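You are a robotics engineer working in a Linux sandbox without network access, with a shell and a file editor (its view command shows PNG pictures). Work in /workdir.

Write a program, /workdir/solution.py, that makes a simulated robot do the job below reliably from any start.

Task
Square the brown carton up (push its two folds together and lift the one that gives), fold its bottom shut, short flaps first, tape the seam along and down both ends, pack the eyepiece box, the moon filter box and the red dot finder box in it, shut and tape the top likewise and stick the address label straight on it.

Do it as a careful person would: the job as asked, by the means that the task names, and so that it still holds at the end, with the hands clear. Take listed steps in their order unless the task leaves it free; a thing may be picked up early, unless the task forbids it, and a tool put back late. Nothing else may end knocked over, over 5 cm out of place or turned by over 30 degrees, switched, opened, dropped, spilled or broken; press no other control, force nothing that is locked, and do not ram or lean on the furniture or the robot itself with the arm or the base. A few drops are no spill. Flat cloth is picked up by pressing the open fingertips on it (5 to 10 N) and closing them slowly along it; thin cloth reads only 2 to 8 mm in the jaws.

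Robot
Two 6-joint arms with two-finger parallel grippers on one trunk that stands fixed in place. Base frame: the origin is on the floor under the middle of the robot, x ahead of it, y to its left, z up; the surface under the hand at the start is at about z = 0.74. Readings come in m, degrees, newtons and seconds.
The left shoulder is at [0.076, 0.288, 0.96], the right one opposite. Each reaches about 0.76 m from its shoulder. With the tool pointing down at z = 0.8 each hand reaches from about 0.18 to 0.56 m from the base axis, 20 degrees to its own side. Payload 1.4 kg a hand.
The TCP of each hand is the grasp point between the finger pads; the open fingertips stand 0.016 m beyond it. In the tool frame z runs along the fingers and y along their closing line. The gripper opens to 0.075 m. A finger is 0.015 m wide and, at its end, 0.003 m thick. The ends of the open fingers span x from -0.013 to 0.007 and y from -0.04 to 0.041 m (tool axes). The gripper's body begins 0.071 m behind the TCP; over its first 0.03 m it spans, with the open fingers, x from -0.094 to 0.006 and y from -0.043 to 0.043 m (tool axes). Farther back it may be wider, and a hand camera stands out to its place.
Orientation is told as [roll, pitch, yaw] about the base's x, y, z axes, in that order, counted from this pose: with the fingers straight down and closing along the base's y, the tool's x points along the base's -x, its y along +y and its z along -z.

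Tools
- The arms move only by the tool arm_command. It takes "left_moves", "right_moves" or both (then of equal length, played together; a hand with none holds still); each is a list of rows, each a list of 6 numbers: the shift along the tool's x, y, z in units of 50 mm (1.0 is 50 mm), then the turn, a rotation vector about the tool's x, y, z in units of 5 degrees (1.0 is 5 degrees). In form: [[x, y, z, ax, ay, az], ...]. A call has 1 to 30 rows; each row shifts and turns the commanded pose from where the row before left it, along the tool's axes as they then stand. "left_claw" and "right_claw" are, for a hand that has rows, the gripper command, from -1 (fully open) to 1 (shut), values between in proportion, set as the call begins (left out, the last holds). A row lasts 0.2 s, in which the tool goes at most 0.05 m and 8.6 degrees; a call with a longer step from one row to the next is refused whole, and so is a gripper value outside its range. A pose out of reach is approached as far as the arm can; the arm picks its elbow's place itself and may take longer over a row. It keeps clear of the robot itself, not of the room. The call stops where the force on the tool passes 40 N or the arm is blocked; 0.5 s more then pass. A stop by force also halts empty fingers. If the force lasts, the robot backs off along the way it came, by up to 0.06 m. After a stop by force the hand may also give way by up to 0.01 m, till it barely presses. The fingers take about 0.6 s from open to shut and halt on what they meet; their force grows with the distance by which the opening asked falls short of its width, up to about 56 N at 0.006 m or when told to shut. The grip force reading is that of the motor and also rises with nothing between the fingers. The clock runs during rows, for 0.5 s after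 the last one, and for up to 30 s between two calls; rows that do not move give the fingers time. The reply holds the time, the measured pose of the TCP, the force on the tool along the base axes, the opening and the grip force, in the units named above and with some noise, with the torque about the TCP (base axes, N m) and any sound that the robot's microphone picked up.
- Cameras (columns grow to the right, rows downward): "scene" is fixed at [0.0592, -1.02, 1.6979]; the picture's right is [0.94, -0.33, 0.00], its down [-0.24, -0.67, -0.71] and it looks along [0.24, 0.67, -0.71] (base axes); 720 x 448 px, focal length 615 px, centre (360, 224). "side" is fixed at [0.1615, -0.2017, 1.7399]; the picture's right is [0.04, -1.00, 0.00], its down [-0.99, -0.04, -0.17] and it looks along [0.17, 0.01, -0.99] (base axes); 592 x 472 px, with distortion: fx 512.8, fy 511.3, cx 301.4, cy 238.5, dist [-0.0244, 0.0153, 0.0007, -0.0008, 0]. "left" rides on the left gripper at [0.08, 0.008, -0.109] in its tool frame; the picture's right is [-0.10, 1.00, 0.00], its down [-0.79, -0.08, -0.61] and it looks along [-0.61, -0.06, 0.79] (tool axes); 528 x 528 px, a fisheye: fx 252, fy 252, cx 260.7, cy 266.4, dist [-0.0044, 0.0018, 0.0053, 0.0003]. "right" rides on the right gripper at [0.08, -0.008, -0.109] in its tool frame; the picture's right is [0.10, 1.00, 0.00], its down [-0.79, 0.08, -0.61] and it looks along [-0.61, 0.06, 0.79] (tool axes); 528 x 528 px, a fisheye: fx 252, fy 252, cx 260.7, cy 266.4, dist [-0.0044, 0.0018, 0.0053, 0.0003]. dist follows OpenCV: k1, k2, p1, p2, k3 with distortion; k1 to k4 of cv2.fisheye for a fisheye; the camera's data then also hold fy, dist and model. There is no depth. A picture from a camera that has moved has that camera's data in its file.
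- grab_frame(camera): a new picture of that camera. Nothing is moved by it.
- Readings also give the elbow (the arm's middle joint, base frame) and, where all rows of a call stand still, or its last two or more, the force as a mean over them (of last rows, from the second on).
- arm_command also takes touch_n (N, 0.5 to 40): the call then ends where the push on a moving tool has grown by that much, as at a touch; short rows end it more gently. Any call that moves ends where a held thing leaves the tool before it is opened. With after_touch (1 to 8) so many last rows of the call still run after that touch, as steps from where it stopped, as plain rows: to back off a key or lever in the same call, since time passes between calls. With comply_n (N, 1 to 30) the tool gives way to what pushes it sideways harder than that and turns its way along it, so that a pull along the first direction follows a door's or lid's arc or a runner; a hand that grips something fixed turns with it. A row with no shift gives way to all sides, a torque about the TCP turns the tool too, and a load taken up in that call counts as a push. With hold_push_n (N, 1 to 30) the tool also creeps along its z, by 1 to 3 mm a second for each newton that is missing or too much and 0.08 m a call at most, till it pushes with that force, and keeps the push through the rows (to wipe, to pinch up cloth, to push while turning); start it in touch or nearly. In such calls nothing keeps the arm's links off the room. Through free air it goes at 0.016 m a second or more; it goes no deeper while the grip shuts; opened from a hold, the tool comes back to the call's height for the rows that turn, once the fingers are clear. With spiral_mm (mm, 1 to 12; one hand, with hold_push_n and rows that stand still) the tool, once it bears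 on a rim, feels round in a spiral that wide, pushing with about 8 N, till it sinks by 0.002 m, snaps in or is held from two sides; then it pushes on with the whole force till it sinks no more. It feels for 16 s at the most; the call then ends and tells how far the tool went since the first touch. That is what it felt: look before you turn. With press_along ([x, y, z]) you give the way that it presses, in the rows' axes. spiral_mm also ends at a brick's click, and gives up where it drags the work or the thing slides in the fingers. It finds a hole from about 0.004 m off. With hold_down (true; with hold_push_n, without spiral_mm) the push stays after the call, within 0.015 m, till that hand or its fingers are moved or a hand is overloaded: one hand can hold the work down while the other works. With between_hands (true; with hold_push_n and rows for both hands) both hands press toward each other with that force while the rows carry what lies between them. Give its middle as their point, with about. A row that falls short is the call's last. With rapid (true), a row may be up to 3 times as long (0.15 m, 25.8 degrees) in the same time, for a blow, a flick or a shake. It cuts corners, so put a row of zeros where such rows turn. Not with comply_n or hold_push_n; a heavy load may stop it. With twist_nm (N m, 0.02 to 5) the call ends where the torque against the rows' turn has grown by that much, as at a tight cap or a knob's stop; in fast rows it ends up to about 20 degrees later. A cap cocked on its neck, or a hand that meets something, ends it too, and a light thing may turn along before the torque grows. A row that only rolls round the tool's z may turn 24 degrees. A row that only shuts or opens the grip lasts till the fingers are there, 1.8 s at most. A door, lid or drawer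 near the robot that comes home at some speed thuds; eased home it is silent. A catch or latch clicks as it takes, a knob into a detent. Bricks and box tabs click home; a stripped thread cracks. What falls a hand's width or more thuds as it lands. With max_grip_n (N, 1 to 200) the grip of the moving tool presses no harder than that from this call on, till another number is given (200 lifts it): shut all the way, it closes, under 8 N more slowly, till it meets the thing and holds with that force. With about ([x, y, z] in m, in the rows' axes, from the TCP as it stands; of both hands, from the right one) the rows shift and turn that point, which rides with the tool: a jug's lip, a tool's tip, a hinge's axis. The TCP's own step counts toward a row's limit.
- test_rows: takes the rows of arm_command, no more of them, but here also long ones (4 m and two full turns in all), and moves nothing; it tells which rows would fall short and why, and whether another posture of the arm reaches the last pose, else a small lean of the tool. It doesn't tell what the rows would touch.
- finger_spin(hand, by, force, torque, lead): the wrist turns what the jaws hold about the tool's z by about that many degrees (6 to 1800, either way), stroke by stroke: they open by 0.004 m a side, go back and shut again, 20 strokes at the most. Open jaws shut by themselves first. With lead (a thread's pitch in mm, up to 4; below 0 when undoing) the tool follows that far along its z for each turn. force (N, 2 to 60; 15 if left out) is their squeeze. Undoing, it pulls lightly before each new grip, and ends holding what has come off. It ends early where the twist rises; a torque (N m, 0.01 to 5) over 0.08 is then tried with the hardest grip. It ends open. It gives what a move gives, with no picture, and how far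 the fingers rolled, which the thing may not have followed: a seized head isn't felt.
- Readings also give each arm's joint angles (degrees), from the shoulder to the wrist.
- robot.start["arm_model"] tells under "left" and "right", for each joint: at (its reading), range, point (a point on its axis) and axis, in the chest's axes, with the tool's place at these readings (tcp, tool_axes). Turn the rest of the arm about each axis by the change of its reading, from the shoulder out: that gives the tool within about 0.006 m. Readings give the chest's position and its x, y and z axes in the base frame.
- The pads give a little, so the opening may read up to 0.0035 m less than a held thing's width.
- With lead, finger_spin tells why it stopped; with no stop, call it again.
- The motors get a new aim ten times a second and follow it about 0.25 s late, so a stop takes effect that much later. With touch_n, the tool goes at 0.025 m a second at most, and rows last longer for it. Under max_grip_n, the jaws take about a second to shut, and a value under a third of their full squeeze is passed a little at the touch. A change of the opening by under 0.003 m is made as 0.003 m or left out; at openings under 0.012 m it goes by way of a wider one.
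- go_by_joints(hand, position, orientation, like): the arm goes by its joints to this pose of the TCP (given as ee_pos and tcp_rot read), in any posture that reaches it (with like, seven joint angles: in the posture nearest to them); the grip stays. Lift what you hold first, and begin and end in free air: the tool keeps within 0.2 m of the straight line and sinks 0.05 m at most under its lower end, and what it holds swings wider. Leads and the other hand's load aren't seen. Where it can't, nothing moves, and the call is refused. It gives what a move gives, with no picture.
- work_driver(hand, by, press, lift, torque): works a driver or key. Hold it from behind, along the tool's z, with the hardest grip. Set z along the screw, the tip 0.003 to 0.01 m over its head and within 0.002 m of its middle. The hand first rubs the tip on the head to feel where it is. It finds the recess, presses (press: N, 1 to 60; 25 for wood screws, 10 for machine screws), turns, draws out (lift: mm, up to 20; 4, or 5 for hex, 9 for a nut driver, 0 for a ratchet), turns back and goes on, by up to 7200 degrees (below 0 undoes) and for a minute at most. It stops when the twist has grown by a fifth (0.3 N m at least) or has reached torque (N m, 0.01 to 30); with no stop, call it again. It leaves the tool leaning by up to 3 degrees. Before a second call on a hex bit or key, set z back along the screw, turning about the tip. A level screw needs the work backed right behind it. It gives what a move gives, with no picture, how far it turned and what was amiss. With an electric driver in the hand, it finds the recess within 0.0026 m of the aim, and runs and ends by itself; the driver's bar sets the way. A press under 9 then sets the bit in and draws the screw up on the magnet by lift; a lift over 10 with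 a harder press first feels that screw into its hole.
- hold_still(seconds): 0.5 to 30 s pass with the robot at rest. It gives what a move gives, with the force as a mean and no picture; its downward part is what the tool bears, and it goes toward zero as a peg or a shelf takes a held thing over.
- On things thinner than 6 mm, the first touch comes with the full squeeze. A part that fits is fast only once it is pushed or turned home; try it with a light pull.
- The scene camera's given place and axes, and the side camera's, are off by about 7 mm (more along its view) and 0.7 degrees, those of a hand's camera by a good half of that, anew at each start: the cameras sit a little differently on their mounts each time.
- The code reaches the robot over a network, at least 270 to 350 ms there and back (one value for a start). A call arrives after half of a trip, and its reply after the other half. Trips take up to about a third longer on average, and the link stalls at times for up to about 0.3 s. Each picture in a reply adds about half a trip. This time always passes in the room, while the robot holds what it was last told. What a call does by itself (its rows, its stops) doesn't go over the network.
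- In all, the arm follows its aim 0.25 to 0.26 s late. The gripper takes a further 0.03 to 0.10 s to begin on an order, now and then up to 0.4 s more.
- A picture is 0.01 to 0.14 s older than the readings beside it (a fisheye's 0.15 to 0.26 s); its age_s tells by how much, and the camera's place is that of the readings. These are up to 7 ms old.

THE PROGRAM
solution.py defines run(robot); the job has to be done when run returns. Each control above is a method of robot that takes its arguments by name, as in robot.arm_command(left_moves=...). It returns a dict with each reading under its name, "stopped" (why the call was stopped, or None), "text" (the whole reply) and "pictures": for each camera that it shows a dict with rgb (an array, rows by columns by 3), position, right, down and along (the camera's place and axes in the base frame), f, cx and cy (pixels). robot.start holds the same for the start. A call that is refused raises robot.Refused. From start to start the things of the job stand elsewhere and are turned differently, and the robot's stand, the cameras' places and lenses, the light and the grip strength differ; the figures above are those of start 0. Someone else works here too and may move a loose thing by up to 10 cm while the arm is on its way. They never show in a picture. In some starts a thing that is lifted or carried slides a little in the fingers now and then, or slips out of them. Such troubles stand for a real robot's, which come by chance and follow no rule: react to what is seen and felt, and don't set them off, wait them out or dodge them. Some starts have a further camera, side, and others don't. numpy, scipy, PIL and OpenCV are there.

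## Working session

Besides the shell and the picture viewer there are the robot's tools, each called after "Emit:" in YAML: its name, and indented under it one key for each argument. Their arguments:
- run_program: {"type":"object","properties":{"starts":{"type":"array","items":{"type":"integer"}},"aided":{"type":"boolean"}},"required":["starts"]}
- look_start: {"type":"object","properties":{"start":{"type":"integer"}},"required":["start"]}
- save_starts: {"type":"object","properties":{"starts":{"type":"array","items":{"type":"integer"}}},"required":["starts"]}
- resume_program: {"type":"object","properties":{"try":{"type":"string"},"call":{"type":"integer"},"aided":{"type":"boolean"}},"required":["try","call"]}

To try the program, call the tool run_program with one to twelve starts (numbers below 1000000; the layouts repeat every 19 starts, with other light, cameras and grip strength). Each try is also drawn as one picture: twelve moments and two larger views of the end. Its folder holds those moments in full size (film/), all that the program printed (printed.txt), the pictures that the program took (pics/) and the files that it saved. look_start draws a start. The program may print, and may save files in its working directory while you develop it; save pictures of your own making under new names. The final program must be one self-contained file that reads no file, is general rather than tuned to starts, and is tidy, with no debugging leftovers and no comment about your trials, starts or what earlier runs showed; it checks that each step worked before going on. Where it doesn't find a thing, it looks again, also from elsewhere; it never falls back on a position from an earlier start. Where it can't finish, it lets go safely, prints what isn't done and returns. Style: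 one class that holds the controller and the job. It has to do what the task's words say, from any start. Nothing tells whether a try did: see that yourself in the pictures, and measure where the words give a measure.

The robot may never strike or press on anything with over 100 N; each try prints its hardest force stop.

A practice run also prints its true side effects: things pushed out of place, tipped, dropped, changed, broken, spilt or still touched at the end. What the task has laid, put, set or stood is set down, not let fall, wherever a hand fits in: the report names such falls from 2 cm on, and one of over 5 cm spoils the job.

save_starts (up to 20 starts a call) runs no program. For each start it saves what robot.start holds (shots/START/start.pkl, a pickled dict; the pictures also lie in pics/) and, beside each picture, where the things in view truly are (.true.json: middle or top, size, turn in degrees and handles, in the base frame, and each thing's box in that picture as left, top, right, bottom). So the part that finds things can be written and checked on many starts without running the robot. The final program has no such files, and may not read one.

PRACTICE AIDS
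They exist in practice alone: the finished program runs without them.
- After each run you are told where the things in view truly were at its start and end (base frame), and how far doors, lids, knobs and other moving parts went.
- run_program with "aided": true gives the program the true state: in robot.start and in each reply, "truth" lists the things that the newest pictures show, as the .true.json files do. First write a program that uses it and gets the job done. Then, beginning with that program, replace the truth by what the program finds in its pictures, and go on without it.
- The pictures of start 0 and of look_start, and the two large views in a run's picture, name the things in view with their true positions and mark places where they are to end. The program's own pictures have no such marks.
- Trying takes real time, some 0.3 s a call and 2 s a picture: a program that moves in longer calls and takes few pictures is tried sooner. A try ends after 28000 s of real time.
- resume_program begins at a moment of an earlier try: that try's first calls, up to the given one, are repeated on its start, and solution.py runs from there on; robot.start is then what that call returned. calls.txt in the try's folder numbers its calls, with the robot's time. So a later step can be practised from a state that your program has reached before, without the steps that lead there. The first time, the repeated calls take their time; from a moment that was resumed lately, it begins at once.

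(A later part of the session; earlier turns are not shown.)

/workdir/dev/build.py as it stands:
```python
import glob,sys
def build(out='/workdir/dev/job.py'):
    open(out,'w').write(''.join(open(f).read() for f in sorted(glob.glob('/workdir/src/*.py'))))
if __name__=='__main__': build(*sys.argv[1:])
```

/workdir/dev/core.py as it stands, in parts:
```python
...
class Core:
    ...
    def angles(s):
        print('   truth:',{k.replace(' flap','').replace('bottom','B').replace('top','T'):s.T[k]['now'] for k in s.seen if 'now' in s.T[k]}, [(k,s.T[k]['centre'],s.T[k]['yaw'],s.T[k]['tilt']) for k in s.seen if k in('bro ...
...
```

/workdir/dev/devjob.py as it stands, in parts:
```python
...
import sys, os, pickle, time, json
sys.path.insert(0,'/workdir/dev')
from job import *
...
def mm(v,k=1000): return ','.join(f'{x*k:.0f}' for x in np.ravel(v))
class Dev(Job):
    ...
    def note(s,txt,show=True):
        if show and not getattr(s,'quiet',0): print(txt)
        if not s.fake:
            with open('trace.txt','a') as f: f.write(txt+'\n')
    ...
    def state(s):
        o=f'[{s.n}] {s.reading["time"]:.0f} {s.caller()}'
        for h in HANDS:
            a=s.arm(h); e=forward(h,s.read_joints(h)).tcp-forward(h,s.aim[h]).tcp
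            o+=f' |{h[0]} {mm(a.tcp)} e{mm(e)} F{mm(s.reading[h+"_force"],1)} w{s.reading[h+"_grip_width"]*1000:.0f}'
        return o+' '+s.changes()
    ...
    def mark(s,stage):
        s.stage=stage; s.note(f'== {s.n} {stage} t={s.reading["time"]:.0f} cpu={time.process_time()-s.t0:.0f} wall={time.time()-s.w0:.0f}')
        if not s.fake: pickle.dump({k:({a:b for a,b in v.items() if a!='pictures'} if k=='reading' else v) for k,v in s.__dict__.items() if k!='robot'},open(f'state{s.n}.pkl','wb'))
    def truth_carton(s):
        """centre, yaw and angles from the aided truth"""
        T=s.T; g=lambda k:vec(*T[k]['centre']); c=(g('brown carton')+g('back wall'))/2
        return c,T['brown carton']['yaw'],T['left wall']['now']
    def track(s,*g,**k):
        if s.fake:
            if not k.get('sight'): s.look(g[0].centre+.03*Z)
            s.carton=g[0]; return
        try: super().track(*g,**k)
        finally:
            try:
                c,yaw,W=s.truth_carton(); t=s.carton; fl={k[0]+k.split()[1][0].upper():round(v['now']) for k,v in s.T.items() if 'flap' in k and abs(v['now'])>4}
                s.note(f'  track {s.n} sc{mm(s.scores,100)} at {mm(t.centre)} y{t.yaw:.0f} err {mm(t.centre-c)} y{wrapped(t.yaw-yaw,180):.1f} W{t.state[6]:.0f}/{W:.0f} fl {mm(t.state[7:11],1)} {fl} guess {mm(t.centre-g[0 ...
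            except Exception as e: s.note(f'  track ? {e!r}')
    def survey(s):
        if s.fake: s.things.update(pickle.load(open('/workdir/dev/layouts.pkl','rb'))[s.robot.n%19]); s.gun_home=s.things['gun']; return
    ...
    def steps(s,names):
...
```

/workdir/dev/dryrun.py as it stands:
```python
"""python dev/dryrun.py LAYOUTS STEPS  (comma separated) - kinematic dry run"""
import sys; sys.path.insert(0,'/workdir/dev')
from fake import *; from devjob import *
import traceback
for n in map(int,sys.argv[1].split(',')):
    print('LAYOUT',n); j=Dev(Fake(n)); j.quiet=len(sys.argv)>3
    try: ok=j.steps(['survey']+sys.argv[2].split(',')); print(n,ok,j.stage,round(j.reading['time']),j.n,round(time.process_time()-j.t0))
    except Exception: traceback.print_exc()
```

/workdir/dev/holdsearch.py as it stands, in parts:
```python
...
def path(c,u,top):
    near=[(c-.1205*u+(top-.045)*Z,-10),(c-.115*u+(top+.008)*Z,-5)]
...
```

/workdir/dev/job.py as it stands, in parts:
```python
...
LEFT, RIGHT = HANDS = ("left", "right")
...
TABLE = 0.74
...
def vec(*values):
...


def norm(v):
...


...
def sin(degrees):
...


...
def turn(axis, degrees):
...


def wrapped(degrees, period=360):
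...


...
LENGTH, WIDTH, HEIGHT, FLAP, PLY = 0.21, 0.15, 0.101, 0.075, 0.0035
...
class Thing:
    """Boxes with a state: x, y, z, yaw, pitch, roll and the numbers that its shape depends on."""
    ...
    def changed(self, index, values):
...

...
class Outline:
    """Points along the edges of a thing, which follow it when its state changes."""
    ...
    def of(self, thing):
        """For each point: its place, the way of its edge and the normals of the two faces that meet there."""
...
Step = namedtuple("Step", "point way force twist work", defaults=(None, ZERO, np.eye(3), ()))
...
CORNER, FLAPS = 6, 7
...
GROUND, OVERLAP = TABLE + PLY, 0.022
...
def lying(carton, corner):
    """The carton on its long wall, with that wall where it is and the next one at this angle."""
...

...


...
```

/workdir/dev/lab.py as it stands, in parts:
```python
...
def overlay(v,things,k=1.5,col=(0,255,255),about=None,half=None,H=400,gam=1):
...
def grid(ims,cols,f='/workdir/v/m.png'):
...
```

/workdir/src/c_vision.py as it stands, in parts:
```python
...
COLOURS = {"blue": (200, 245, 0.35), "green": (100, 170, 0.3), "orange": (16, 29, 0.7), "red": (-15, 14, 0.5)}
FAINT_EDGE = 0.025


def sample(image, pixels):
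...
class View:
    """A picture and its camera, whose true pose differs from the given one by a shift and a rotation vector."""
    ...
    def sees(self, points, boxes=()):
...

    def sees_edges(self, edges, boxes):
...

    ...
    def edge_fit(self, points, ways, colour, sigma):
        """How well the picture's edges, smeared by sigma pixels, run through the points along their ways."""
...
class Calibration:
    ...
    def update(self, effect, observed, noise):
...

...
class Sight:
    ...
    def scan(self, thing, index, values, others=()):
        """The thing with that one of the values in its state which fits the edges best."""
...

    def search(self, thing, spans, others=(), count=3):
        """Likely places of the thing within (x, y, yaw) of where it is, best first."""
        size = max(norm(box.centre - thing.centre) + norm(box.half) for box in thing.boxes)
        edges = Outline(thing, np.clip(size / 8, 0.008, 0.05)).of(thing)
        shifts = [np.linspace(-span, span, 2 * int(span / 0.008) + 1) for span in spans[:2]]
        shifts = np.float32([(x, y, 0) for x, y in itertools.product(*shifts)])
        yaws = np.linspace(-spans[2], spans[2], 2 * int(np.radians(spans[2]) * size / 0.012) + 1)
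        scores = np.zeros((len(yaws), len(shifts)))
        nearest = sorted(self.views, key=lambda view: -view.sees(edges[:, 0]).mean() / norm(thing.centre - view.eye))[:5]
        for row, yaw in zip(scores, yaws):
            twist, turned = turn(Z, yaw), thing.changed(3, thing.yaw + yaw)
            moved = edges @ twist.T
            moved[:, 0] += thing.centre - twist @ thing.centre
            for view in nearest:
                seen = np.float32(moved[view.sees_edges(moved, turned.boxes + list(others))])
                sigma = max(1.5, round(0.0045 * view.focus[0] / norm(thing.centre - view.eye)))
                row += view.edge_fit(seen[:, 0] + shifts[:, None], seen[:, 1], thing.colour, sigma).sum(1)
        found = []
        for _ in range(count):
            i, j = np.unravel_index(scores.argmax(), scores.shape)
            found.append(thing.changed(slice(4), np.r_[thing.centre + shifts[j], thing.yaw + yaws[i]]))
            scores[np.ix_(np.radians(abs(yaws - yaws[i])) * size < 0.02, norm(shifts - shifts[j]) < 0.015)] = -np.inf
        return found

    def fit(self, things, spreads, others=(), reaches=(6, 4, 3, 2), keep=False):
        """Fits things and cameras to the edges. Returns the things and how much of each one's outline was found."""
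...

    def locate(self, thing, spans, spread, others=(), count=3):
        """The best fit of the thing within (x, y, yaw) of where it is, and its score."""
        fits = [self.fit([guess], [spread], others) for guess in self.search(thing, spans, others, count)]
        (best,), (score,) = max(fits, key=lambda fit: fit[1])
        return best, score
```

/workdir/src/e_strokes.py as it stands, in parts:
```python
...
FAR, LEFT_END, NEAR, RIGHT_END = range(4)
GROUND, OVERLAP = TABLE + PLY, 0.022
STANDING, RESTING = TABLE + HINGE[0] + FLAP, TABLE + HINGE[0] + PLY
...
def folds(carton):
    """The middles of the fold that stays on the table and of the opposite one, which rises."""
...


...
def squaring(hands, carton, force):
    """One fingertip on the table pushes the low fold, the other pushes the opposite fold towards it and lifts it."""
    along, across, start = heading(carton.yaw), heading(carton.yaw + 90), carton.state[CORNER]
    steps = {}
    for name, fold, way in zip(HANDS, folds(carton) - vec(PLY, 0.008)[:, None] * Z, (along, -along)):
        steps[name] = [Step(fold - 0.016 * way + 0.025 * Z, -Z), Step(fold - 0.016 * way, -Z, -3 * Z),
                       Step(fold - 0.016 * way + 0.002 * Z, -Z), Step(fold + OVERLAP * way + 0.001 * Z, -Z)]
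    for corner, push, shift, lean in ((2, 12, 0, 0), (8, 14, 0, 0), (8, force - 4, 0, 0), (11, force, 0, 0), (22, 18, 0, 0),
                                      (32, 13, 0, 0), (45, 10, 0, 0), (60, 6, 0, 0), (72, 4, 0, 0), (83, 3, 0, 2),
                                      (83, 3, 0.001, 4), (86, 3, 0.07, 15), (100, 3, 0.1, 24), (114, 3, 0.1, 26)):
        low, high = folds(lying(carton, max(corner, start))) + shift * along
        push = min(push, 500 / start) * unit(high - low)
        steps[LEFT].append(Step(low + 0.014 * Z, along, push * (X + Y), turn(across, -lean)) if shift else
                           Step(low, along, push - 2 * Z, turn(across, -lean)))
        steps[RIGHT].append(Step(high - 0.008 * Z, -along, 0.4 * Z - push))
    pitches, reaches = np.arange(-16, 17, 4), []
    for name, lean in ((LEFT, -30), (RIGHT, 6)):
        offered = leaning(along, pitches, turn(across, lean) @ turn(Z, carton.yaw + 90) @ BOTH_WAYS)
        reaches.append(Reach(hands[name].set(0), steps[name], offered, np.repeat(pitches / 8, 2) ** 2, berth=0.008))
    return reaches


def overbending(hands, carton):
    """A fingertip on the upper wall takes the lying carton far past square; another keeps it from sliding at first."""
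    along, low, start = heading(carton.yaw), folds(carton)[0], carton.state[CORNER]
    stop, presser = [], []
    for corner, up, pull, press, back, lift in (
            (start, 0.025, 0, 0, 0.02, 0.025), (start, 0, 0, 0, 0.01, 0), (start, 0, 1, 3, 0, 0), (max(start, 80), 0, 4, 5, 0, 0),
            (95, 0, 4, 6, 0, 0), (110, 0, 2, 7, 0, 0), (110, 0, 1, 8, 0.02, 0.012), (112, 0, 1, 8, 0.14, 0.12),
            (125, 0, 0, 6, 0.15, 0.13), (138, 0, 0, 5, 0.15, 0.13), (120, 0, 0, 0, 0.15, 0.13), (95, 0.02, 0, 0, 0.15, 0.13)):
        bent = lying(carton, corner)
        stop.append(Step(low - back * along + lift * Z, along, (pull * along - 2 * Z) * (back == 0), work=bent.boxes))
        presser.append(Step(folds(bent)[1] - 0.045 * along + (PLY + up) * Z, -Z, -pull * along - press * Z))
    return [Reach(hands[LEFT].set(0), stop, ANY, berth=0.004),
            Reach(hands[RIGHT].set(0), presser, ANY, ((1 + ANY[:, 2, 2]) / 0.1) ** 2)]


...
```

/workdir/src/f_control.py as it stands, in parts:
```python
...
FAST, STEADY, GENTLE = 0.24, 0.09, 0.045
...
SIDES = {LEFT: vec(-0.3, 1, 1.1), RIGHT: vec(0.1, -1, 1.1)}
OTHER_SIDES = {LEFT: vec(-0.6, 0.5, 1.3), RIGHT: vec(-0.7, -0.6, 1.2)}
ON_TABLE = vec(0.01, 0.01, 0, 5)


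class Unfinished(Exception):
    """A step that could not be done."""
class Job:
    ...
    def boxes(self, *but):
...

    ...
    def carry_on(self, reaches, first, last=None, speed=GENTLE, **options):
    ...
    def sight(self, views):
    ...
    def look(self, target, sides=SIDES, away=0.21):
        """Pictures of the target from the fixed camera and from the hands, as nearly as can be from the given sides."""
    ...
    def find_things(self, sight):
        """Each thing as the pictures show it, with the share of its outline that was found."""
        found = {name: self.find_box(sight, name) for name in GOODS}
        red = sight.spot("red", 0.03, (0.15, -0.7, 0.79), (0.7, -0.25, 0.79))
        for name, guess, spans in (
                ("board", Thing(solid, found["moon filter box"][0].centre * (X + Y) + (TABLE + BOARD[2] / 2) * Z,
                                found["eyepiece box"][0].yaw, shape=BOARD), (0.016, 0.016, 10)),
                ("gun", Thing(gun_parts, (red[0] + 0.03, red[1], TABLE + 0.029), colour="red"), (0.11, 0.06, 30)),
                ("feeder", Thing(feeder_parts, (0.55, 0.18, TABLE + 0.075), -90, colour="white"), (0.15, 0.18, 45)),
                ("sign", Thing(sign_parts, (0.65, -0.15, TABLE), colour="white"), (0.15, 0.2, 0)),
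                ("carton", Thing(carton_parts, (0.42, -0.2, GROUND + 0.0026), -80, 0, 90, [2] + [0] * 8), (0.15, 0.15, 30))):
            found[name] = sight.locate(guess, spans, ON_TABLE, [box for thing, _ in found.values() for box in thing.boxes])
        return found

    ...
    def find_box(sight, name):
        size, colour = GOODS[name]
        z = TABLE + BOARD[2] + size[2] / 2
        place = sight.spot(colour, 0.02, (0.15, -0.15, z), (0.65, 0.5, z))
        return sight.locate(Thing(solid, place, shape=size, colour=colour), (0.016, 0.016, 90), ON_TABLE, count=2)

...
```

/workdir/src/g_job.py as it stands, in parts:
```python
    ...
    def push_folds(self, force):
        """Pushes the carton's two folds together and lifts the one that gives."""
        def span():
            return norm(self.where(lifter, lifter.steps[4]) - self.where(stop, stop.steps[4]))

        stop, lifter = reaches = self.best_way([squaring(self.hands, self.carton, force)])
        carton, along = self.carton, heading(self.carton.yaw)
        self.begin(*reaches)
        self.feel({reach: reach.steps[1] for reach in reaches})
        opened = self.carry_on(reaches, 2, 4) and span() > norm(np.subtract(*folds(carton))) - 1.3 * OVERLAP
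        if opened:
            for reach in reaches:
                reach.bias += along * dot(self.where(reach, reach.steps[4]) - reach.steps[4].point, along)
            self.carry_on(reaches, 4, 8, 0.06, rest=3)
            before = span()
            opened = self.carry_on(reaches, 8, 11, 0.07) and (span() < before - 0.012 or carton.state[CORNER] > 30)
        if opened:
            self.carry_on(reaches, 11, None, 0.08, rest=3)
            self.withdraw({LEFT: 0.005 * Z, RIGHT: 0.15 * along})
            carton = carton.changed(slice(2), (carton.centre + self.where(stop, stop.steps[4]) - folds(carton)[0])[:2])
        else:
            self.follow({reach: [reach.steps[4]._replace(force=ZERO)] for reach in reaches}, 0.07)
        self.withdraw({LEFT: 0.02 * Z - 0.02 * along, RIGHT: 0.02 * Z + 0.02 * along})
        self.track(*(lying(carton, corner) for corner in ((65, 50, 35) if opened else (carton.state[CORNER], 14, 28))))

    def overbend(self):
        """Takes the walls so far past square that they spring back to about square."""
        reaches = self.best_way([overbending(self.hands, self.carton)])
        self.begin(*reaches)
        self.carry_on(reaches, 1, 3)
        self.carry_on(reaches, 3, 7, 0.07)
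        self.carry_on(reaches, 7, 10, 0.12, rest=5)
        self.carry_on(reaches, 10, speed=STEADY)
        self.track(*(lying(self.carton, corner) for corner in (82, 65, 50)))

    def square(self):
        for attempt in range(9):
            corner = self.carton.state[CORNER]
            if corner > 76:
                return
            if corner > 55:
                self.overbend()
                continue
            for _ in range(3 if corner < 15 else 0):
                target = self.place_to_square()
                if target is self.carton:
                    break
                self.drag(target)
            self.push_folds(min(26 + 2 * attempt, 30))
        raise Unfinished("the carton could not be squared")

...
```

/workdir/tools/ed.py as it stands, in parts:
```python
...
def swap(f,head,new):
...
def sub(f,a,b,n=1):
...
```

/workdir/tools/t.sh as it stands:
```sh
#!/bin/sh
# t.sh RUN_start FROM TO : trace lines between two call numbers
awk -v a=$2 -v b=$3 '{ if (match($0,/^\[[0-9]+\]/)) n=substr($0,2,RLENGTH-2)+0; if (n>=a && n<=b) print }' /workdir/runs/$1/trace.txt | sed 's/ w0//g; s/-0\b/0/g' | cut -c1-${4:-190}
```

```bash
cd /workdir && python - <<'E'
import sys; sys.path.insert(0,'/workdir/tools')
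from ed import *
swap('c_vision.py','def search','''
    def search(self, thing, spans, others=(), count=3):
        """Likely places of the thing within (x, y, yaw) of where it is, each after its score."""
        size = max(norm(box.centre - thing.centre) + norm(box.half) for box in thing.boxes)
        edges = Outline(thing, np.clip(size / 8, 0.008, 0.05)).of(thing)
        shifts = [np.linspace(-span, span, 2 * int(span / 0.007) + 1) for span in spans[:2]]
        shifts = np.float32([(x, y, 0) for x, y in itertools.product(*shifts)])
        yaws = np.linspace(-spans[2], spans[2], 2 * int(np.radians(spans[2]) * size / 0.01) + 1)
        scores = np.zeros((len(yaws), len(shifts)))
        nearest = sorted(self.views, key=lambda view: -view.sees(edges[:, 0]).mean() / norm(thing.centre - view.eye))[:5]
        for row, yaw in zip(scores, yaws):
            twist, turned = turn(Z, yaw), thing.changed(3, thing.yaw + yaw)
            moved = edges @ twist.T
            moved[:, 0] += thing.centre - twist @ thing.centre
            for view in nearest:
                seen = np.float32(moved[view.sees_edges(moved, turned.boxes + list(others))])
                sigma = max(1.5, round(0.0045 * view.focus[0] / norm(thing.centre - view.eye)))
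                row += view.edge_fit(seen[:, 0] + shifts[:, None], seen[:, 1], thing.colour, sigma).sum(1)
        found = []
        for _ in range(count):
            i, j = np.unravel_index(scores.argmax(), scores.shape)
            found.append((scores[i, j], thing.changed(slice(4), np.r_[thing.centre + shifts[j], thing.yaw + yaws[i]])))
            scores[np.ix_(np.radians(abs(yaws - yaws[i])) * size < 0.02, norm(shifts - shifts[j]) < 0.015)] = -np.inf
        return found
''')
swap('c_vision.py','def locate','''
    def locate(self, guesses, spans, spread=ON_TABLE, others=(), count=3):
        """The best fit of a thing within (x, y, yaw) of one of the guesses, and its score."""
        likely = sorted((pair for guess in guesses for pair in self.search(guess, spans, others, count)), key=lambda pair: -pair[0])
        (best,), (score,) = max((self.fit([thing], [spread], others) for _, thing in likely[:count]), key=lambda fit: fit[1])
        return best, score
''')
sub('c_vision.py','FAINT_EDGE = 0.025\n','FAINT_EDGE = 0.025\nON_TABLE = vec(0.01, 0.01, 0, 5)\n')
sub('f_control.py','ON_TABLE = vec(0.01, 0.01, 0, 5)\n','')
sub('f_control.py','sight.locate(guess, spans, ON_TABLE, [box for','sight.locate([guess], spans, others=[box for')
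sub('f_control.py','sight.locate(Thing(solid, place, shape=size, colour=colour), (0.016, 0.016, 90), ON_TABLE, count=2)','sight.locate([Thing(solid, place, shape=size, colour=colour)], (0.016, 0.016, 90), count=2)')
swap('f_control.py','def track','''
    def find_carton(self, sight, guesses, spans, scans):
        others = self.boxes("carton", "table")
        carton, score = sight.locate(guesses, spans, others=others)
        if not carton.state[5] or carton.state[CORNER] > 5:
            for index, values in scans:
                carton = sight.scan(carton, index, values, others)
            spread = np.r_[ON_TABLE + (0, 0, 0.004 * (carton.state[5] > 0), 0), 0, 0, 4, [3 * (carton.state[5] == 0)] * 8]
            (carton,), (score,) = sight.fit([carton], [spread], others)
        return carton, score

    def track(self, *guesses, scans=()):
        """Finds the carton near one of the guesses; scans holds (index, values) for its unsure angles."""
        self.carton = guesses[0]
        for spans, sides in (((0.035, 0.035, 10), SIDES), ((0.16, 0.16, 35), OTHER_SIDES)):
            carton, score = self.find_carton(self.look(guesses[0].centre + 0.03 * Z, sides), guesses, spans, scans)
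            self.scores = [score]
            if score > 0.48:
                self.carton = carton
                return
        raise Unfinished("the carton was lost from sight")
''')
sub('dev/devjob.py',"            except Exception as e: s.note(f'  track ? {e!r}')","            except Exception as e: s.note(f'  track ? {e!r}')\n            s.save()")
sub('dev/devjob.py',"""        if not s.fake: pickle.dump({k:(""","""        s.save()
    def save(s):
        if not s.fake: pickle.dump({k:(""")
E
python dev/build.py
cat > dev/replay.py <<'E'
"""offline access to the views that a run saved"""
import sys,glob,re; sys.path.insert(0,'/workdir/dev')
from devjob import *
from lab import overlay,grid
def job(run,n=None):
    S=sorted(int(re.findall(r'state(\d+)',f)[0]) for f in glob.glob(f'/workdir/runs/{run}/state*.pkl')); k=max([x for x in S if n is None or x<=n] or S[:1])
    j=Dev.__new__(Dev); j.__dict__.update(pickle.load(open(f'/workdir/runs/{run}/state{k}.pkl','rb'))); j.fake=True; return j
def load(run,calls):
    vs=[];T={}
    for c in calls:
        for f in glob.glob(f'/workdir/runs/{run}/my/{c:03d}_*.pkl'):
            p,q,rd,t,things=pickle.load(open(f,'rb')); p['rgb']=cv2.imread(f[:-3]+'png')[...,::-1].copy(); v=View(f[:-4].split('_')[-1],p,q); v.readings=rd; vs.append(v); T.update(t)
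    return vs,T,things
def looks(run): return [int(os.path.basename(f)[:3]) for f in sorted(glob.glob(f'/workdir/runs/{run}/my/*_scene.pkl'))]
E
cat > /tmp/tr.py <<'E'
import sys; sys.path.insert(0,'/workdir/dev')
from replay import *
for run in sys.argv[1:]:
    j=job(run,16)
    for n in looks(run)[1:]:
        vs,T,things=load(run,range(n-2,n+1)); j.T=T
        try: c,yaw,W=j.truth_carton()
        except KeyError: continue
        if W<5: continue
        g=things['carton']; g=g.changed([0,1,2,3,6,7,8,9,10,11,12,13,14],[c[0]+.012,c[1]-.015,GROUND+.075*sin(W),yaw+4,W]+[0]*8)
        t0=time.time(); t,sc=j.find_carton(j.sight(vs),[lying(g,w) for w in np.arange(max(8,W-22),W+20,5)],(.035,.035,10),())
        print(run,n,f'sc{sc:.2f} err {mm(t.centre-c)} y{wrapped(t.yaw-yaw,180):.1f} W{t.state[6]:.1f}/{W} {time.time()-t0:.1f}s')
E
python /tmp/tr.py 052_start4 052_start18 050_start4
```

```text
052_start4 68 sc0.57 err -3,0,-1 y0.1 W57.6/59.1 0.8s
052_start4 77 sc0.63 err -4,2,-1 y-0.3 W36.8/36.9 0.8s
052_start4 81 sc0.70 err -5,-3,3 y-0.2 W37.1/36.9 0.8s
052_start4 90 sc0.65 err -2,0,1 y0.3 W16.8/16.6 0.6s
052_start4 101 sc0.62 err -3,-4,3 y-0.1 W16.3/15.3 0.7s
052_start4 105 sc0.63 err -5,-4,1 y0.2 W16.6/15.3 0.7s
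052_start18 35 sc0.51 err 1,14,-5 y0.1 W52.2/59.5 0.8s
052_start18 44 sc0.56 err -0,3,-2 y0.9 W58.5/59.7 0.8s
052_start18 53 sc0.54 err -0,3,-2 y0.7 W58.6/59.7 0.9s
052_start18 62 sc0.53 err -1,3,-2 y0.4 W58.5/59.7 0.9s
052_start18 71 sc0.57 err -1,4,-3 y0.9 W58.4/59.7 0.8s
052_start18 80 sc0.53 err -0,3,-1 y0.6 W58.4/59.7 0.8s
052_start18 89 sc0.56 err -1,4,-2 y0.3 W58.2/59.7 0.8s
052_start18 98 sc0.55 err -1,2,-1 y0.6 W58.7/59.7 0.9s
052_start18 107 sc0.56 err -0,6,-2 y1.1 W56.4/59.7 0.8s
050_start4 51 sc0.62 err -3,-4,4 y0.2 W43.6/43.2 0.8s
```

```bash
cd /workdir && cat > /tmp/ov.py <<'E'
import sys; sys.path.insert(0,'/workdir/dev')
from replay import *
run,n=sys.argv[1],int(sys.argv[2]); j=job(run,16)
vs,T,things=load(run,range(n-2,n+1)); j.T=T; c,yaw,W=j.truth_carton()
g=things['carton']; g=g.changed([0,1,2,3,6,7,8,9,10,11,12,13,14],[c[0]-.003,c[1],c[2],yaw,W]+[0]*8); print(c,GROUND+.075*sin(W))
s=j.sight(vs); print(s.fit([g],[np.r_[ON_TABLE+(0,0,.004,0),0,0,4,[0]*8]],j.boxes('carton','table')))
grid([overlay(v,[g],about=g.centre,half=.25,H=520,gam=.7) for v in s.views],3)
E
python /tmp/ov.py 052_start18 35
```

```text
[ 0.339 -0.233  0.808] 0.8081221870331143
([<job.Thing object at 0x7fa94e078cb0>], [np.float64(0.5557169676000686)])
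```

View /workdir/v/m.png

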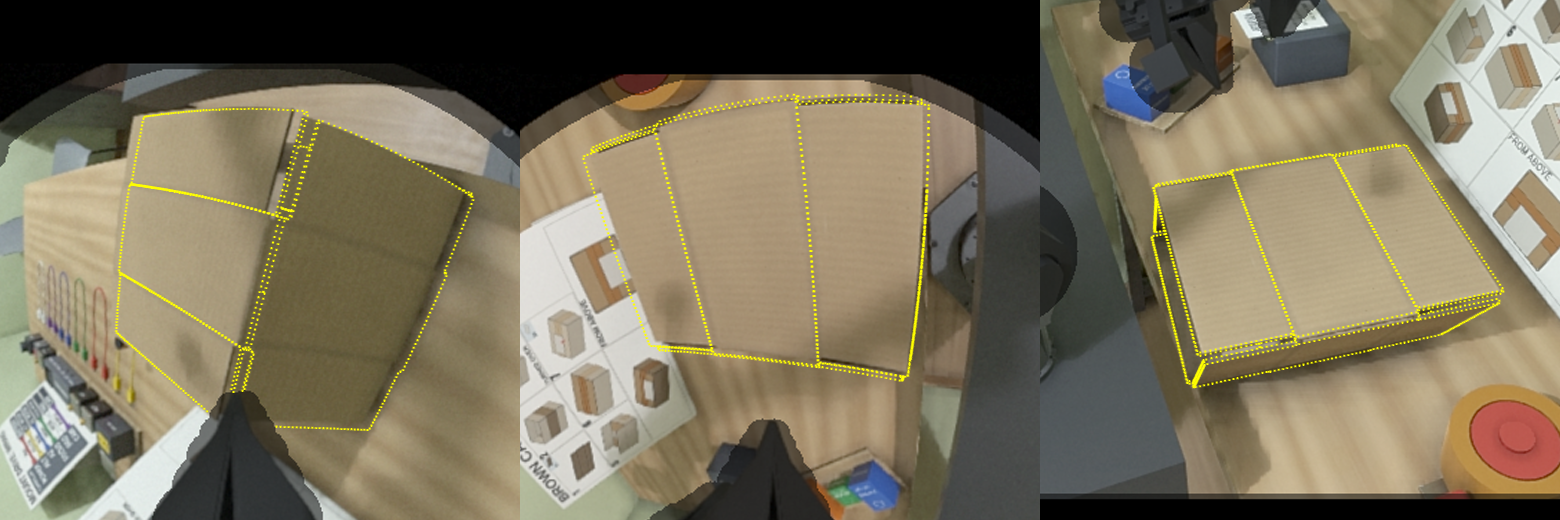

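```bash
cd /workdir && python - <<'E'
import sys; sys.path.insert(0,'/workdir/tools')
from ed import *
swap('f_control.py','def find_carton','''
    def find_carton(self, sight, guesses, spans, scans):
        others, lies, opened = self.boxes("carton", "table"), guesses[0].state[5] > 0, guesses[-1].state[CORNER] > 5
        spread = np.r_[ON_TABLE + (0, 0, 0.005 * (lies and opened), 0), 0, 0, 5 * opened, [0 if lies else 3] * 8]
        carton, score = sight.locate(guesses, spans, spread, others, 5 if len(guesses) > 1 else 2)
        if scans:
            for index, values in scans:
                carton = sight.scan(carton, index, values, others)
            (carton,), (score,) = sight.fit([carton], [spread], others)
        if lies:
            corner = np.clip(carton.state[CORNER], 2, 135)
            carton = carton.changed([2, CORNER], (GROUND + WIDTH / 2 * sin(corner), corner))
        return carton, score
''')
sub('e_strokes.py','''        steps[name] = [Step(fold - 0.016 * way + 0.025 * Z, -Z), Step(fold - 0.016 * way, -Z, -3 * Z),
                       Step(fold - 0.016 * way + 0.002 * Z, -Z), Step(fold + OVERLAP * way + 0.001 * Z, -Z)]
''','''        steps[name] = [Step(fold - 0.013 * way + 0.025 * Z, -Z), Step(fold - 0.013 * way, -Z, -2.5 * Z)]
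    steps[LEFT] += [steps[LEFT][1], steps[LEFT][1]._replace(force=3 * along - 2.5 * Z)]
    steps[RIGHT] += [Step(fold + shift * along + 0.001 * Z, -Z) for shift in (0.013, -0.013 - OVERLAP)]
''')
sub('g_job.py',"span() > norm(np.subtract(*folds(carton))) - 1.3 * OVERLAP","span() > norm(np.subtract(*folds(carton))) - 0.8 * OVERLAP")
sub('e_strokes.py',"GROUND, OVERLAP = TABLE + PLY, 0.022","GROUND, OVERLAP = TABLE + PLY, 0.032")
sub('g_job.py',"for corner in ((65, 50, 35) if opened else (carton.state[CORNER], 14, 28))))","for corner in (range(66, 20, -5) if opened else range(2, 50, 5))))")
sub('g_job.py',"self.track(*(lying(self.carton, corner) for corner in (82, 65, 50)))","self.track(*(lying(self.carton, corner) for corner in range(88, 30, -5)))")
sub('g_job.py',"self.push_folds(min(26 + 2 * attempt, 30))","self.push_folds(25)")
sub('g_job.py',"if corner > 55:","if corner > 52:")
sub('e_strokes.py',"(start, 0, 1, 3, 0, 0), (max(start, 80), 0, 4, 5, 0, 0),","(start, 0, 0.5, 2, 0, 0), (start + 8, 0, 3, 3, 0, 0), (max(start + 9, 80), 0, 4, 5, 0, 0),\n           ")
sub('g_job.py',"""        self.carry_on(reaches, 3, 7, 0.07)
        self.carry_on(reaches, 7, 10, 0.12, rest=5)
        self.carry_on(reaches, 10, speed=STEADY)""","""        self.carry_on(reaches, 3, 8, 0.06)
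        self.carry_on(reaches, 8, 11, 0.12, rest=10)
        self.carry_on(reaches, 11, speed=STEADY)""")
E
python dev/build.py; python /tmp/tr.py 052_start18 052_start4 | cut -c1-70 | awk 'NR<=3||NR>8'; python dev/dryrun.py 4 square | grep -v "^=="; grep -n "def squaring" -A22 src/e_strokes.py | head -12
```

```text
052_start18 35 sc0.52 err 1,14,-6 y0.4 W52.3/59.5 1.0s
052_start18 44 sc0.55 err -0,4,-1 y1.0 W58.7/59.7 1.0s
052_start18 53 sc0.54 err -1,3,-1 y0.7 W58.6/59.7 1.1s
052_start18 107 sc0.57 err -0,6,-3 y1.0 W56.4/59.7 1.0s
052_start4 68 sc0.61 err -2,-2,-1 y0.4 W57.2/59.1 1.0s
052_start4 77 sc0.64 err -1,-2,-1 y0.2 W36.8/36.9 0.9s
052_start4 81 sc0.70 err -6,-3,-0 y-0.2 W37.0/36.9 1.0s
052_start4 90 sc0.65 err -2,0,-0 y0.4 W16.8/16.6 0.8s
052_start4 101 sc0.62 err -3,-4,0 y0.2 W15.7/15.3 0.8s
052_start4 105 sc0.64 err -6,-4,2 y0.3 W16.8/15.3 0.8s
LAYOUT 4
  0 drag l0.9/t18a120c-164 r0.3/t9a90c150
  7 push_f l2.4/t30a80c170 r1.3/t6a-100c170
  19 overbe l0.3/t54a90c180 r0.2/t9a-90c-90
4 True square 53 28 9
48:def squaring(hands, carton, force):
49-    """One fingertip on the table pushes the low fold, the other pushes the opposite fold towards it and lifts it."""
50-    along, across, start = heading(carton.yaw), heading(carton.yaw + 90), carton.state[CORNER]
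51-    steps = {}
52-    for name, fold, way in zip(HANDS, folds(carton) - vec(PLY, 0.008)[:, None] * Z, (along, -along)):
53-        steps[name] = [Step(fold - 0.013 * way + 0.025 * Z, -Z), Step(fold - 0.013 * way, -Z, -2.5 * Z)]
54-    steps[LEFT] += [steps[LEFT][1], steps[LEFT][1]._replace(force=3 * along - 2.5 * Z)]
55-    steps[RIGHT] += [Step(fold + shift * along + 0.001 * Z, -Z) for shift in (0.013, -0.013 - OVERLAP)]
56-    for corner, push, shift, lean in ((2, 12, 0, 0), (8, 14, 0, 0), (8, force - 4, 0, 0), (11, force, 0, 0), (22, 18, 0, 0),
57-                                      (32, 13, 0, 0), (45, 10, 0, 0), (60, 6, 0, 0), (72, 4, 0, 0), (83, 3, 0, 2),
58-                                      (83, 3, 0.001, 4), (86, 3, 0.07, 15), (100, 3, 0.1, 24), (114, 3, 0.1, 26)):
59-        low, high = folds(lying(carton, max(corner, start))) + shift * along
```

```bash
cd /workdir && python - <<'E'
import sys; sys.path.insert(0,'/workdir/tools')
from ed import *
sub('f_control.py',"guesses[-1].state[CORNER] > 5","len(guesses) > 1 or guesses[0].state[CORNER] > 15")
sub('g_job.py',"(span() < before - 0.012 or carton.state[CORNER] > 30)","(0.012 * (carton.state[CORNER] < 30) - 0.001 < before - span() < 0.05)")
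sub('g_job.py',"for corner in (range(66, 20, -5) if opened else range(2, 50, 5))))","for corner in np.arange(2, 68, 5)[::-1 if opened else 1]))")
sub('g_job.py',"(0.012 * (carton.state[CORNER] < 30) - 0.001 < before - span() < 0.05)","(0.012 if carton.state[CORNER] < 30 else -0.02) < before - span() < 0.05")
E
python dev/build.py; python dev/dryrun.py 4 square q
```

```text
LAYOUT 4
4 True square 53 28 10
```

Emit:
run_program:
  starts: [4,7]
  aided: true

```text
start 4: the program ran to its end; ended at 265 s after 109 calls; force stops 0; side effects: none; picture: runs/053_start4/film.png
truly, at the start (base frame, m): brown carton middle [0.44, -0.12, 0.742], turned -90.0 degrees; eyepiece box middle [0.439, 0.325, 0.771], turned -99.0 degrees; brown carton inside top [0.395, -0.12, 0.818], turned -90.0 degrees; moon filter box middle [0.428, 0.256, 0.761], turned -99.0 degrees; red dot finder box middle [0.417, 0.187, 0.769], turned -99.0 degrees; address label middle [0.564, 0.16, 0.815], turned -90.0 degrees; brown carton left bottom flap middle [0.355, -0.09, 0.748], turned to 0.0 degrees (shut 90.0, open 0.0); brown carton front bottom flap middle [0.351, -0.12, 0.742], turned to 0.0 degrees (shut 90.0, open 0.0); goods board middle [0.428, 0.256, 0.744], turned -99.0 degrees; brown carton left wall middle [0.44, -0.09, 0.748], turned to 2.0 degrees (shut 90.0, open 0.0); brown carton back bottom flap middle [0.351, -0.27, 0.751], turned to 0.0 degrees (shut 90.0, open 0.0); brown carton right bottom flap middle [0.355, -0.3, 0.744], turned to -0.0 degrees (shut 90.0, open 0.0); brown carton back wall middle [0.44, -0.27, 0.751], turned to 178.0 degrees (shut 90.0, open 0.0); brown carton left top flap middle [0.525, -0.09, 0.748], turned to 0.0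 degrees (shut 90.0, open 0.0); brown carton front top flap middle [0.529, -0.12, 0.742], turned to 0.0 degrees (shut 90.0, open 0.0); brown carton right wall middle [0.44, -0.3, 0.744], turned to 2.0 degrees (shut 90.0, open 0.0)
truly, at the end (base frame, m): brown carton middle [0.4, -0.141, 0.742], turned -101.0 degrees; eyepiece box middle [0.439, 0.325, 0.771], turned -99.0 degrees; moon filter box middle [0.428, 0.256, 0.761], turned -99.0 degrees; red dot finder box middle [0.417, 0.187, 0.769], turned -99.0 degrees; address label middle [0.564, 0.16, 0.815], turned -90.0 degrees; brown carton back wall middle [0.391, -0.186, 0.888], turned to 108.1 degrees (shut 90.0, open 0.0); brown carton back bottom flap middle [0.304, -0.17, 0.888], turned to 0.0 degrees (shut 90.0, open 0.0); brown carton right wall middle [0.376, -0.268, 0.814], turned to 71.9 degrees (shut 90.0, open 0.0); brown carton right bottom flap middle [0.292, -0.252, 0.814], turned to -0.0 degrees (shut 90.0, open 0.0); brown carton back top flap middle [0.478, -0.203, 0.887], turned to 1.0 degrees (shut 90.0, open 0.0); brown carton left bottom flap middle [0.332, -0.043, 0.816], turned to 0.0 degrees (shut 90.0, open 0.0); brown carton right top flap middle [0.459, -0.284, 0.814], turned to 0.0 degrees (shut 90.0, open 0.0); brown carton left wall middle [0.415, -0.058, 0.816], turned to 71.9 degrees (shut 90.0, open 0.0); brown carton left top flap middle [0.499, -0.075, 0.815], turned to 1.3 degrees (shut 90.0, open 0.0); brown carton front bottom flap middle [0.313, -0.124, 0.742], turned to 0.2 degrees (shut 90.0, open 0.0); red tape gun middle [0.46, -0.439, 0.769], turned 0.0 degrees
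truly, parts that move: brown carton left bottom flap turns from 90 (shut) to 0 (open) degrees: 0 at the start, 0 to 0 on the way, 0 at the end; brown carton front bottom flap turns from 90 (shut) to 0 (open) degrees: 0 at the start, 0 to 0.2 on the way, 0.2 at the end; brown carton left wall turns from 90 (shut) to 0 (open) degrees: 2 at the start, 2 to 135 on the way, 71.9 at the end; brown carton back bottom flap turns from 90 (shut) to 0 (open) degrees: 0 at the start, 0 to 0 on the way, 0 at the end; brown carton right bottom flap turns from 90 (shut) to 0 (open) degrees: -0 at the start, -0 to -0 on the way, -0 at the end; brown carton back wall turns from 90 (shut) to 0 (open) degrees: 178 at the start, 45 to 178 on the way, 108.1 at the end; brown carton left top flap turns from 90 (shut) to 0 (open) degrees: 0 at the start, 0 to 1.8 on the way, 1.3 at the end; brown carton front top flap turns from 90 (shut) to 0 (open) degrees: 0 at the start, 0 to 0.8 on the way, 0.7 at the end
  survey sc83,85,73,64,72,86,85,64 eye -5,-0 y-0 gun -3,3 y0 fee -6,0 y0 car -3,2 sign 638,-138
== 16 survey t=15 cpu=10 wall=32
  track 23 sc58 at 394,-172,746 y-97 err -3,1,-0 y0.9 W2/2 fl 0,0,0,0 {} guess 14,-7,0 y3
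  track 35 sc63 at 386,-214,808 y-96 err -4,4,-0 y-0.4 W59/59 fl 0,0,0,0 {} guess 5,-5,-5 y1
  track 48 sc65 at 398,-152,790 y-98 err -3,3,-1 y-0.3 W38/38 fl 0,0,0,0 {} guess 7,26,-29 y-2
  track 60 sc63 at 391,-209,812 y-98 err -4,-0,0 y0.1 W65/64 fl 0,0,0,0 {} guess 6,-4,-1 y0
  track 73 sc60 at 397,-141,793 y-97 err -7,-2,0 y0.5 W41/41 fl 0,0,0,0 {} guess 2,40,-25 y1
  track 85 sc63 at 394,-196,813 y-97 err -4,-0,-0 y-0.2 W68/68 fl 0,0,0,0 {} guess 9,0,0 y-1
  track 94 sc60 at 397,-177,818 y-97 err -4,-2,-0 y-0.0 W88/86 fl 0,0,0,0 {} guess 0,-6,-0 y0
== 94 square t=238 cpu=80 wall=343
  track 109 sc26 at 420,-140,866 y125 err 25,23,51 y46.0 W88/72 fl 0,0,0,0 {} guess 0,0,0 y0
UNFINISHED stand_up: the carton was lost from sight

start 7: the program ran to its end; ended at 225 s after 93 calls; force stops 0; side effects: none; picture: runs/053_start7/film.png
truly, at the start (base frame, m): brown carton middle [0.497, -0.099, 0.742], turned -75.0 degrees; eyepiece box middle [0.462, 0.297, 0.771], turned -101.0 degrees; brown carton inside top [0.454, -0.111, 0.818], turned -75.0 degrees; moon filter box middle [0.449, 0.228, 0.761], turned -101.0 degrees; red dot finder box middle [0.436, 0.159, 0.769], turned -101.0 degrees; address label middle [0.611, 0.138, 0.815], turned -60.0 degrees; brown carton left bottom flap middle [0.407, -0.092, 0.748], turned to 0.0 degrees (shut 90.0, open 0.0); brown carton front bottom flap middle [0.411, -0.122, 0.742], turned to 0.0 degrees (shut 90.0, open 0.0); brown carton left wall middle [0.489, -0.07, 0.748], turned to 2.0 degrees (shut 90.0, open 0.0); goods board middle [0.449, 0.228, 0.744], turned -101.0 degrees; brown carton back bottom flap middle [0.449, -0.267, 0.751], turned to 0.0 degrees (shut 90.0, open 0.0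); brown carton right bottom flap middle [0.461, -0.295, 0.744], turned to -0.0 degrees (shut 90.0, open 0.0); brown carton back wall middle [0.535, -0.244, 0.751], turned to 178.0 degrees (shut 90.0, open 0.0); brown carton left top flap middle [0.571, -0.048, 0.748], turned to 0.0 degrees (shut 90.0, open 0.0); brown carton front top flap middle [0.583, -0.076, 0.742], turned to 0.0 degrees (shut 90.0, open 0.0); brown carton right wall middle [0.543, -0.273, 0.744], turned to 2.0 degrees (shut 90.0, open 0.0)
truly, at the end (base frame, m): brown carton middle [0.472, -0.007, 0.742], turned -94.0 degrees; eyepiece box middle [0.462, 0.297, 0.771], turned -101.0 degrees; brown carton inside top [0.427, -0.004, 0.818], turned -94.0 degrees; moon filter box middle [0.449, 0.228, 0.761], turned -101.0 degrees; red dot finder box middle [0.437, 0.163, 0.769], turned -98.0 degrees; address label middle [0.611, 0.138, 0.815], turned -60.0 degrees; brown carton back wall middle [0.464, -0.122, 0.842], turned to 140.2 degrees (shut 90.0, open 0.0); brown carton back bottom flap middle [0.376, -0.116, 0.842], turned to 0.0 degrees (shut 90.0, open 0.0); brown carton left wall middle [0.475, 0.041, 0.793], turned to 39.8 degrees (shut 90.0, open 0.0); brown carton left bottom flap middle [0.391, 0.047, 0.793], turned to 0.0 degrees (shut 90.0, open 0.0); brown carton right wall middle [0.461, -0.171, 0.79], turned to 39.8 degrees (shut 90.0, open 0.0); brown carton right bottom flap middle [0.376, -0.165, 0.79], turned to -0.0 degrees (shut 90.0, open 0.0); brown carton back top flap middle [0.553, -0.128, 0.842], turned to 0.0 degrees (shut 90.0, open 0.0); brown carton left top flap middle [0.56, 0.035, 0.793], turned to 0.8 degrees (shut 90.0, open 0.0); brown carton right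 top flap middle [0.546, -0.176, 0.79], turned to -0.0 degrees (shut 90.0, open 0.0); brown carton front bottom flap middle [0.383, -0.001, 0.742], turned to 0.4 degrees (shut 90.0, open 0.0)
truly, parts that move: brown carton left bottom flap turns from 90 (shut) to 0 (open) degrees: 0 at the start, 0 to 0 on the way, 0 at the end; brown carton front bottom flap turns from 90 (shut) to 0 (open) degrees: 0 at the start, 0 to 0.4 on the way, 0.4 at the end; brown carton left wall turns from 90 (shut) to 0 (open) degrees: 2 at the start, 2 to 119.4 on the way, 39.8 at the end; brown carton back bottom flap turns from 90 (shut) to 0 (open) degrees: 0 at the start, 0 to 0 on the way, 0 at the end; brown carton right bottom flap turns from 90 (shut) to 0 (open) degrees: -0 at the start, -0 to -0 on the way, -0 at the end; brown carton back wall turns from 90 (shut) to 0 (open) degrees: 178 at the start, 60.6 to 178 on the way, 140.2 at the end; brown carton left top flap turns from 90 (shut) to 0 (open) degrees: 0 at the start, 0 to 0.8 on the way, 0.8 at the end; brown carton front top flap turns from 90 (shut) to 0 (open) degrees: 0 at the start, 0 to 0.3 on the way, 0.3 at the end
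  survey sc81,82,71,58,68,84,85,62 eye -3,0 y1 gun -5,5 y0 fee -3,1 y-0 car -3,2 sign 746,-172
== 16 survey t=15 cpu=11 wall=33
  track 23 sc59 at 463,-156,746 y-88 err -3,-0,-0 y0.4 W2/2 fl 0,0,0,0 {} guess 8,-6,0 y2
  23 push_f l4.6/t30a85c-178 r5.4/t6a-88c-178
  track 35 sc57 at 461,-204,808 y-87 err -4,1,-1 y-0.3 W59/59 fl 0,0,0,0 {} guess 0,-6,-5 y0
  track 44 sc51 at 463,-180,791 y-89 err -2,-7,2 y0.1 W39/37 fl 0,0,0,0 {} guess 3,-12,-27 y-2
  track 56 sc62 at 462,-234,811 y-90 err -2,-1,0 y-0.6 W65/63 fl 0,0,0,0 {} guess 1,-3,-1 y-1
  track 69 sc60 at 461,-145,792 y-92 err -3,3,-0 y-0.3 W40/40 fl 0,0,0,0 {} guess -0,60,-27 y-3
  track 80 sc57 at 463,-138,811 y-92 err -3,2,-0 y-0.8 W63/63 fl 0,0,0,0 {} guess 2,24,64 y0
  track 93 sc63 at 465,-66,791 y-94 err -3,-2,-1 y-0.1 W40/40 fl 0,0,0,0 {} guess 1,41,-27 y-2
UNFINISHED square: there is no place where the hands can get at the work
```

```bash
cd /workdir && f() { tools/t.sh $1 $2 $3 | grep -v "track"; echo; }; f 053_start4 36 40; f 053_start4 61 65; f 053_start4 86 90;  f 053_start4 94 101;  f 053_start7 57 61
```

```text
[36] 77 travel |l 411,-36,775 e3,-3,4 F1,0,1 |r 376,-308,915 e-5,0,-2 F0,0,1 
[37] 79 overbe |l 410,-48,751 e3,7,13 F-1,6,5 |r 375,-305,890 e3,-2,6 F-1,-1,1 
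[38] 83 overbe |l 407,-33,756 e-2,1,-8 F-1,0,-2 |r 383,-177,889 e2,2,4 F-1,0,0 
[39] 87 overbe |l 422,94,876 e-6,0,-11 F0,0,0 |r 391,-125,855 e-3,-5,4 F-2,-1,0 C=410,-97,742,-98,0 W=38
[40] 90 overbe |l 423,94,876 e-5,0,-11 F0,-1,-1 |r 386,-218,932 e4,2,-2 F2,1,0 

[61] 149 travel |l 422,-38,774 e5,-2,4 F1,0,0 |r 380,-296,925 e-4,-1,0 F-2,0,0 
[62] 151 overbe |l 421,-51,751 e7,7,13 F-1,5,6 |r 377,-292,896 e1,-2,5 F0,-1,0 
[63] 155 overbe |l 413,-38,756 e-5,-2,-9 F3,-1,-2 |r 390,-180,892 e5,1,7 F0,0,1 C=398,-177,742,-97,0 W=60
[64] 159 overbe |l 437,90,874 e-3,0,-13 F0,-1,-1 |r 397,-127,855 e-3,-4,4 F-1,-1,1 C=411,-83,742,-97,0 W=38
[65] 162 overbe |l 437,90,874 e-3,0,-13 F0,0,-1 |r 386,-222,931 e1,0,-3 F1,1,0 W=41

[86] 223 travel |l 418,-27,774 e1,-1,4 F0,-1,1 |r 381,-275,928 e-3,0,1 F-2,0,-2 
[87] 224 overbe |l 419,-40,751 e4,8,12 F-1,6,6 |r 378,-274,901 e1,-1,7 F1,-1,2 
[88] 228 overbe |l 415,-27,756 e-3,-1,-9 F2,-1,-1 |r 391,-163,900 e6,11,16 F-2,0,5 W=112
[89] 233 overbe |l 433,102,875 e-5,2,-12 F0,0,-2 |r 396,-110,868 e-1,2,18 F-2,-2,7 W=135
[90] 235 overbe |l 434,102,875 e-5,2,-12 F0,0,0 |r 388,-204,936 e-2,0,-5 F3,1,1 C=402,-170,742,-97,0 W=86

[95] 244 travel |l 381,-22,825 e6,2,4 F2,1,0 |r 332,-318,823 e0,-2,4 F0,-1,1 
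[96] 246 settle |l 380,-21,824 e5,3,3 F0,0,0 |r 332,-318,823 e0,-1,4 F0,-1,0 
[97] 247 settle |l 379,-23,825 e5,3,1 F0,0,0 |r 338,-321,820 e-2,1,2 F0,-1,0 
[98] 248 settle |l 379,-23,825 e4,3,-2 F0,1,0 |r 333,-318,819 e0,2,0 F1,0,-1 
[99] 250 swing |l 376,-53,833 e2,12,-8 F-3,4,1 |r 335,-294,821 e2,-8,-6 F1,-6,-1 C=399,-168,742,-98,0 W=83
[100] 255 swing |l 367,-44,959 e0,0,-4 F2,0,0 |r 472,-237,947 e-2,0,3 F-1,1,0 C=400,-141,742,-101,0 W=73
[101] 258 swing |l 342,-16,912 e2,-3,-6 F2,-2,-1 |r 496,-270,914 e1,2,4 F-3,2,0 

[57] 133 travel |l 456,-62,776 e2,-2,7 F0,0,1 |r 463,-323,926 e1,-1,6 F0,-1,1 
[58] 135 overbe |l 459,-76,752 e7,5,17 F0,2,1 |r 458,-321,895 e5,-5,8 F-1,0,1 
[59] 138 overbe |l 454,-59,756 e-1,1,-9 F3,-2,-2 |r 449,-212,886 e5,-7,9 F0,0,2 C=461,-184,742,-89,0 W=56
[60] 143 overbe |l 456,69,877 e-3,1,-11 F-1,0,0 |r 452,-151,851 e-2,-5,4 F-1,0,1 C=467,-91,742,-92,0 W=36
[61] 146 overbe |l 456,69,877 e-2,1,-11 F-1,0,0 |r 461,-245,929 e-1,1,-10 F0,0,0 W=40
```

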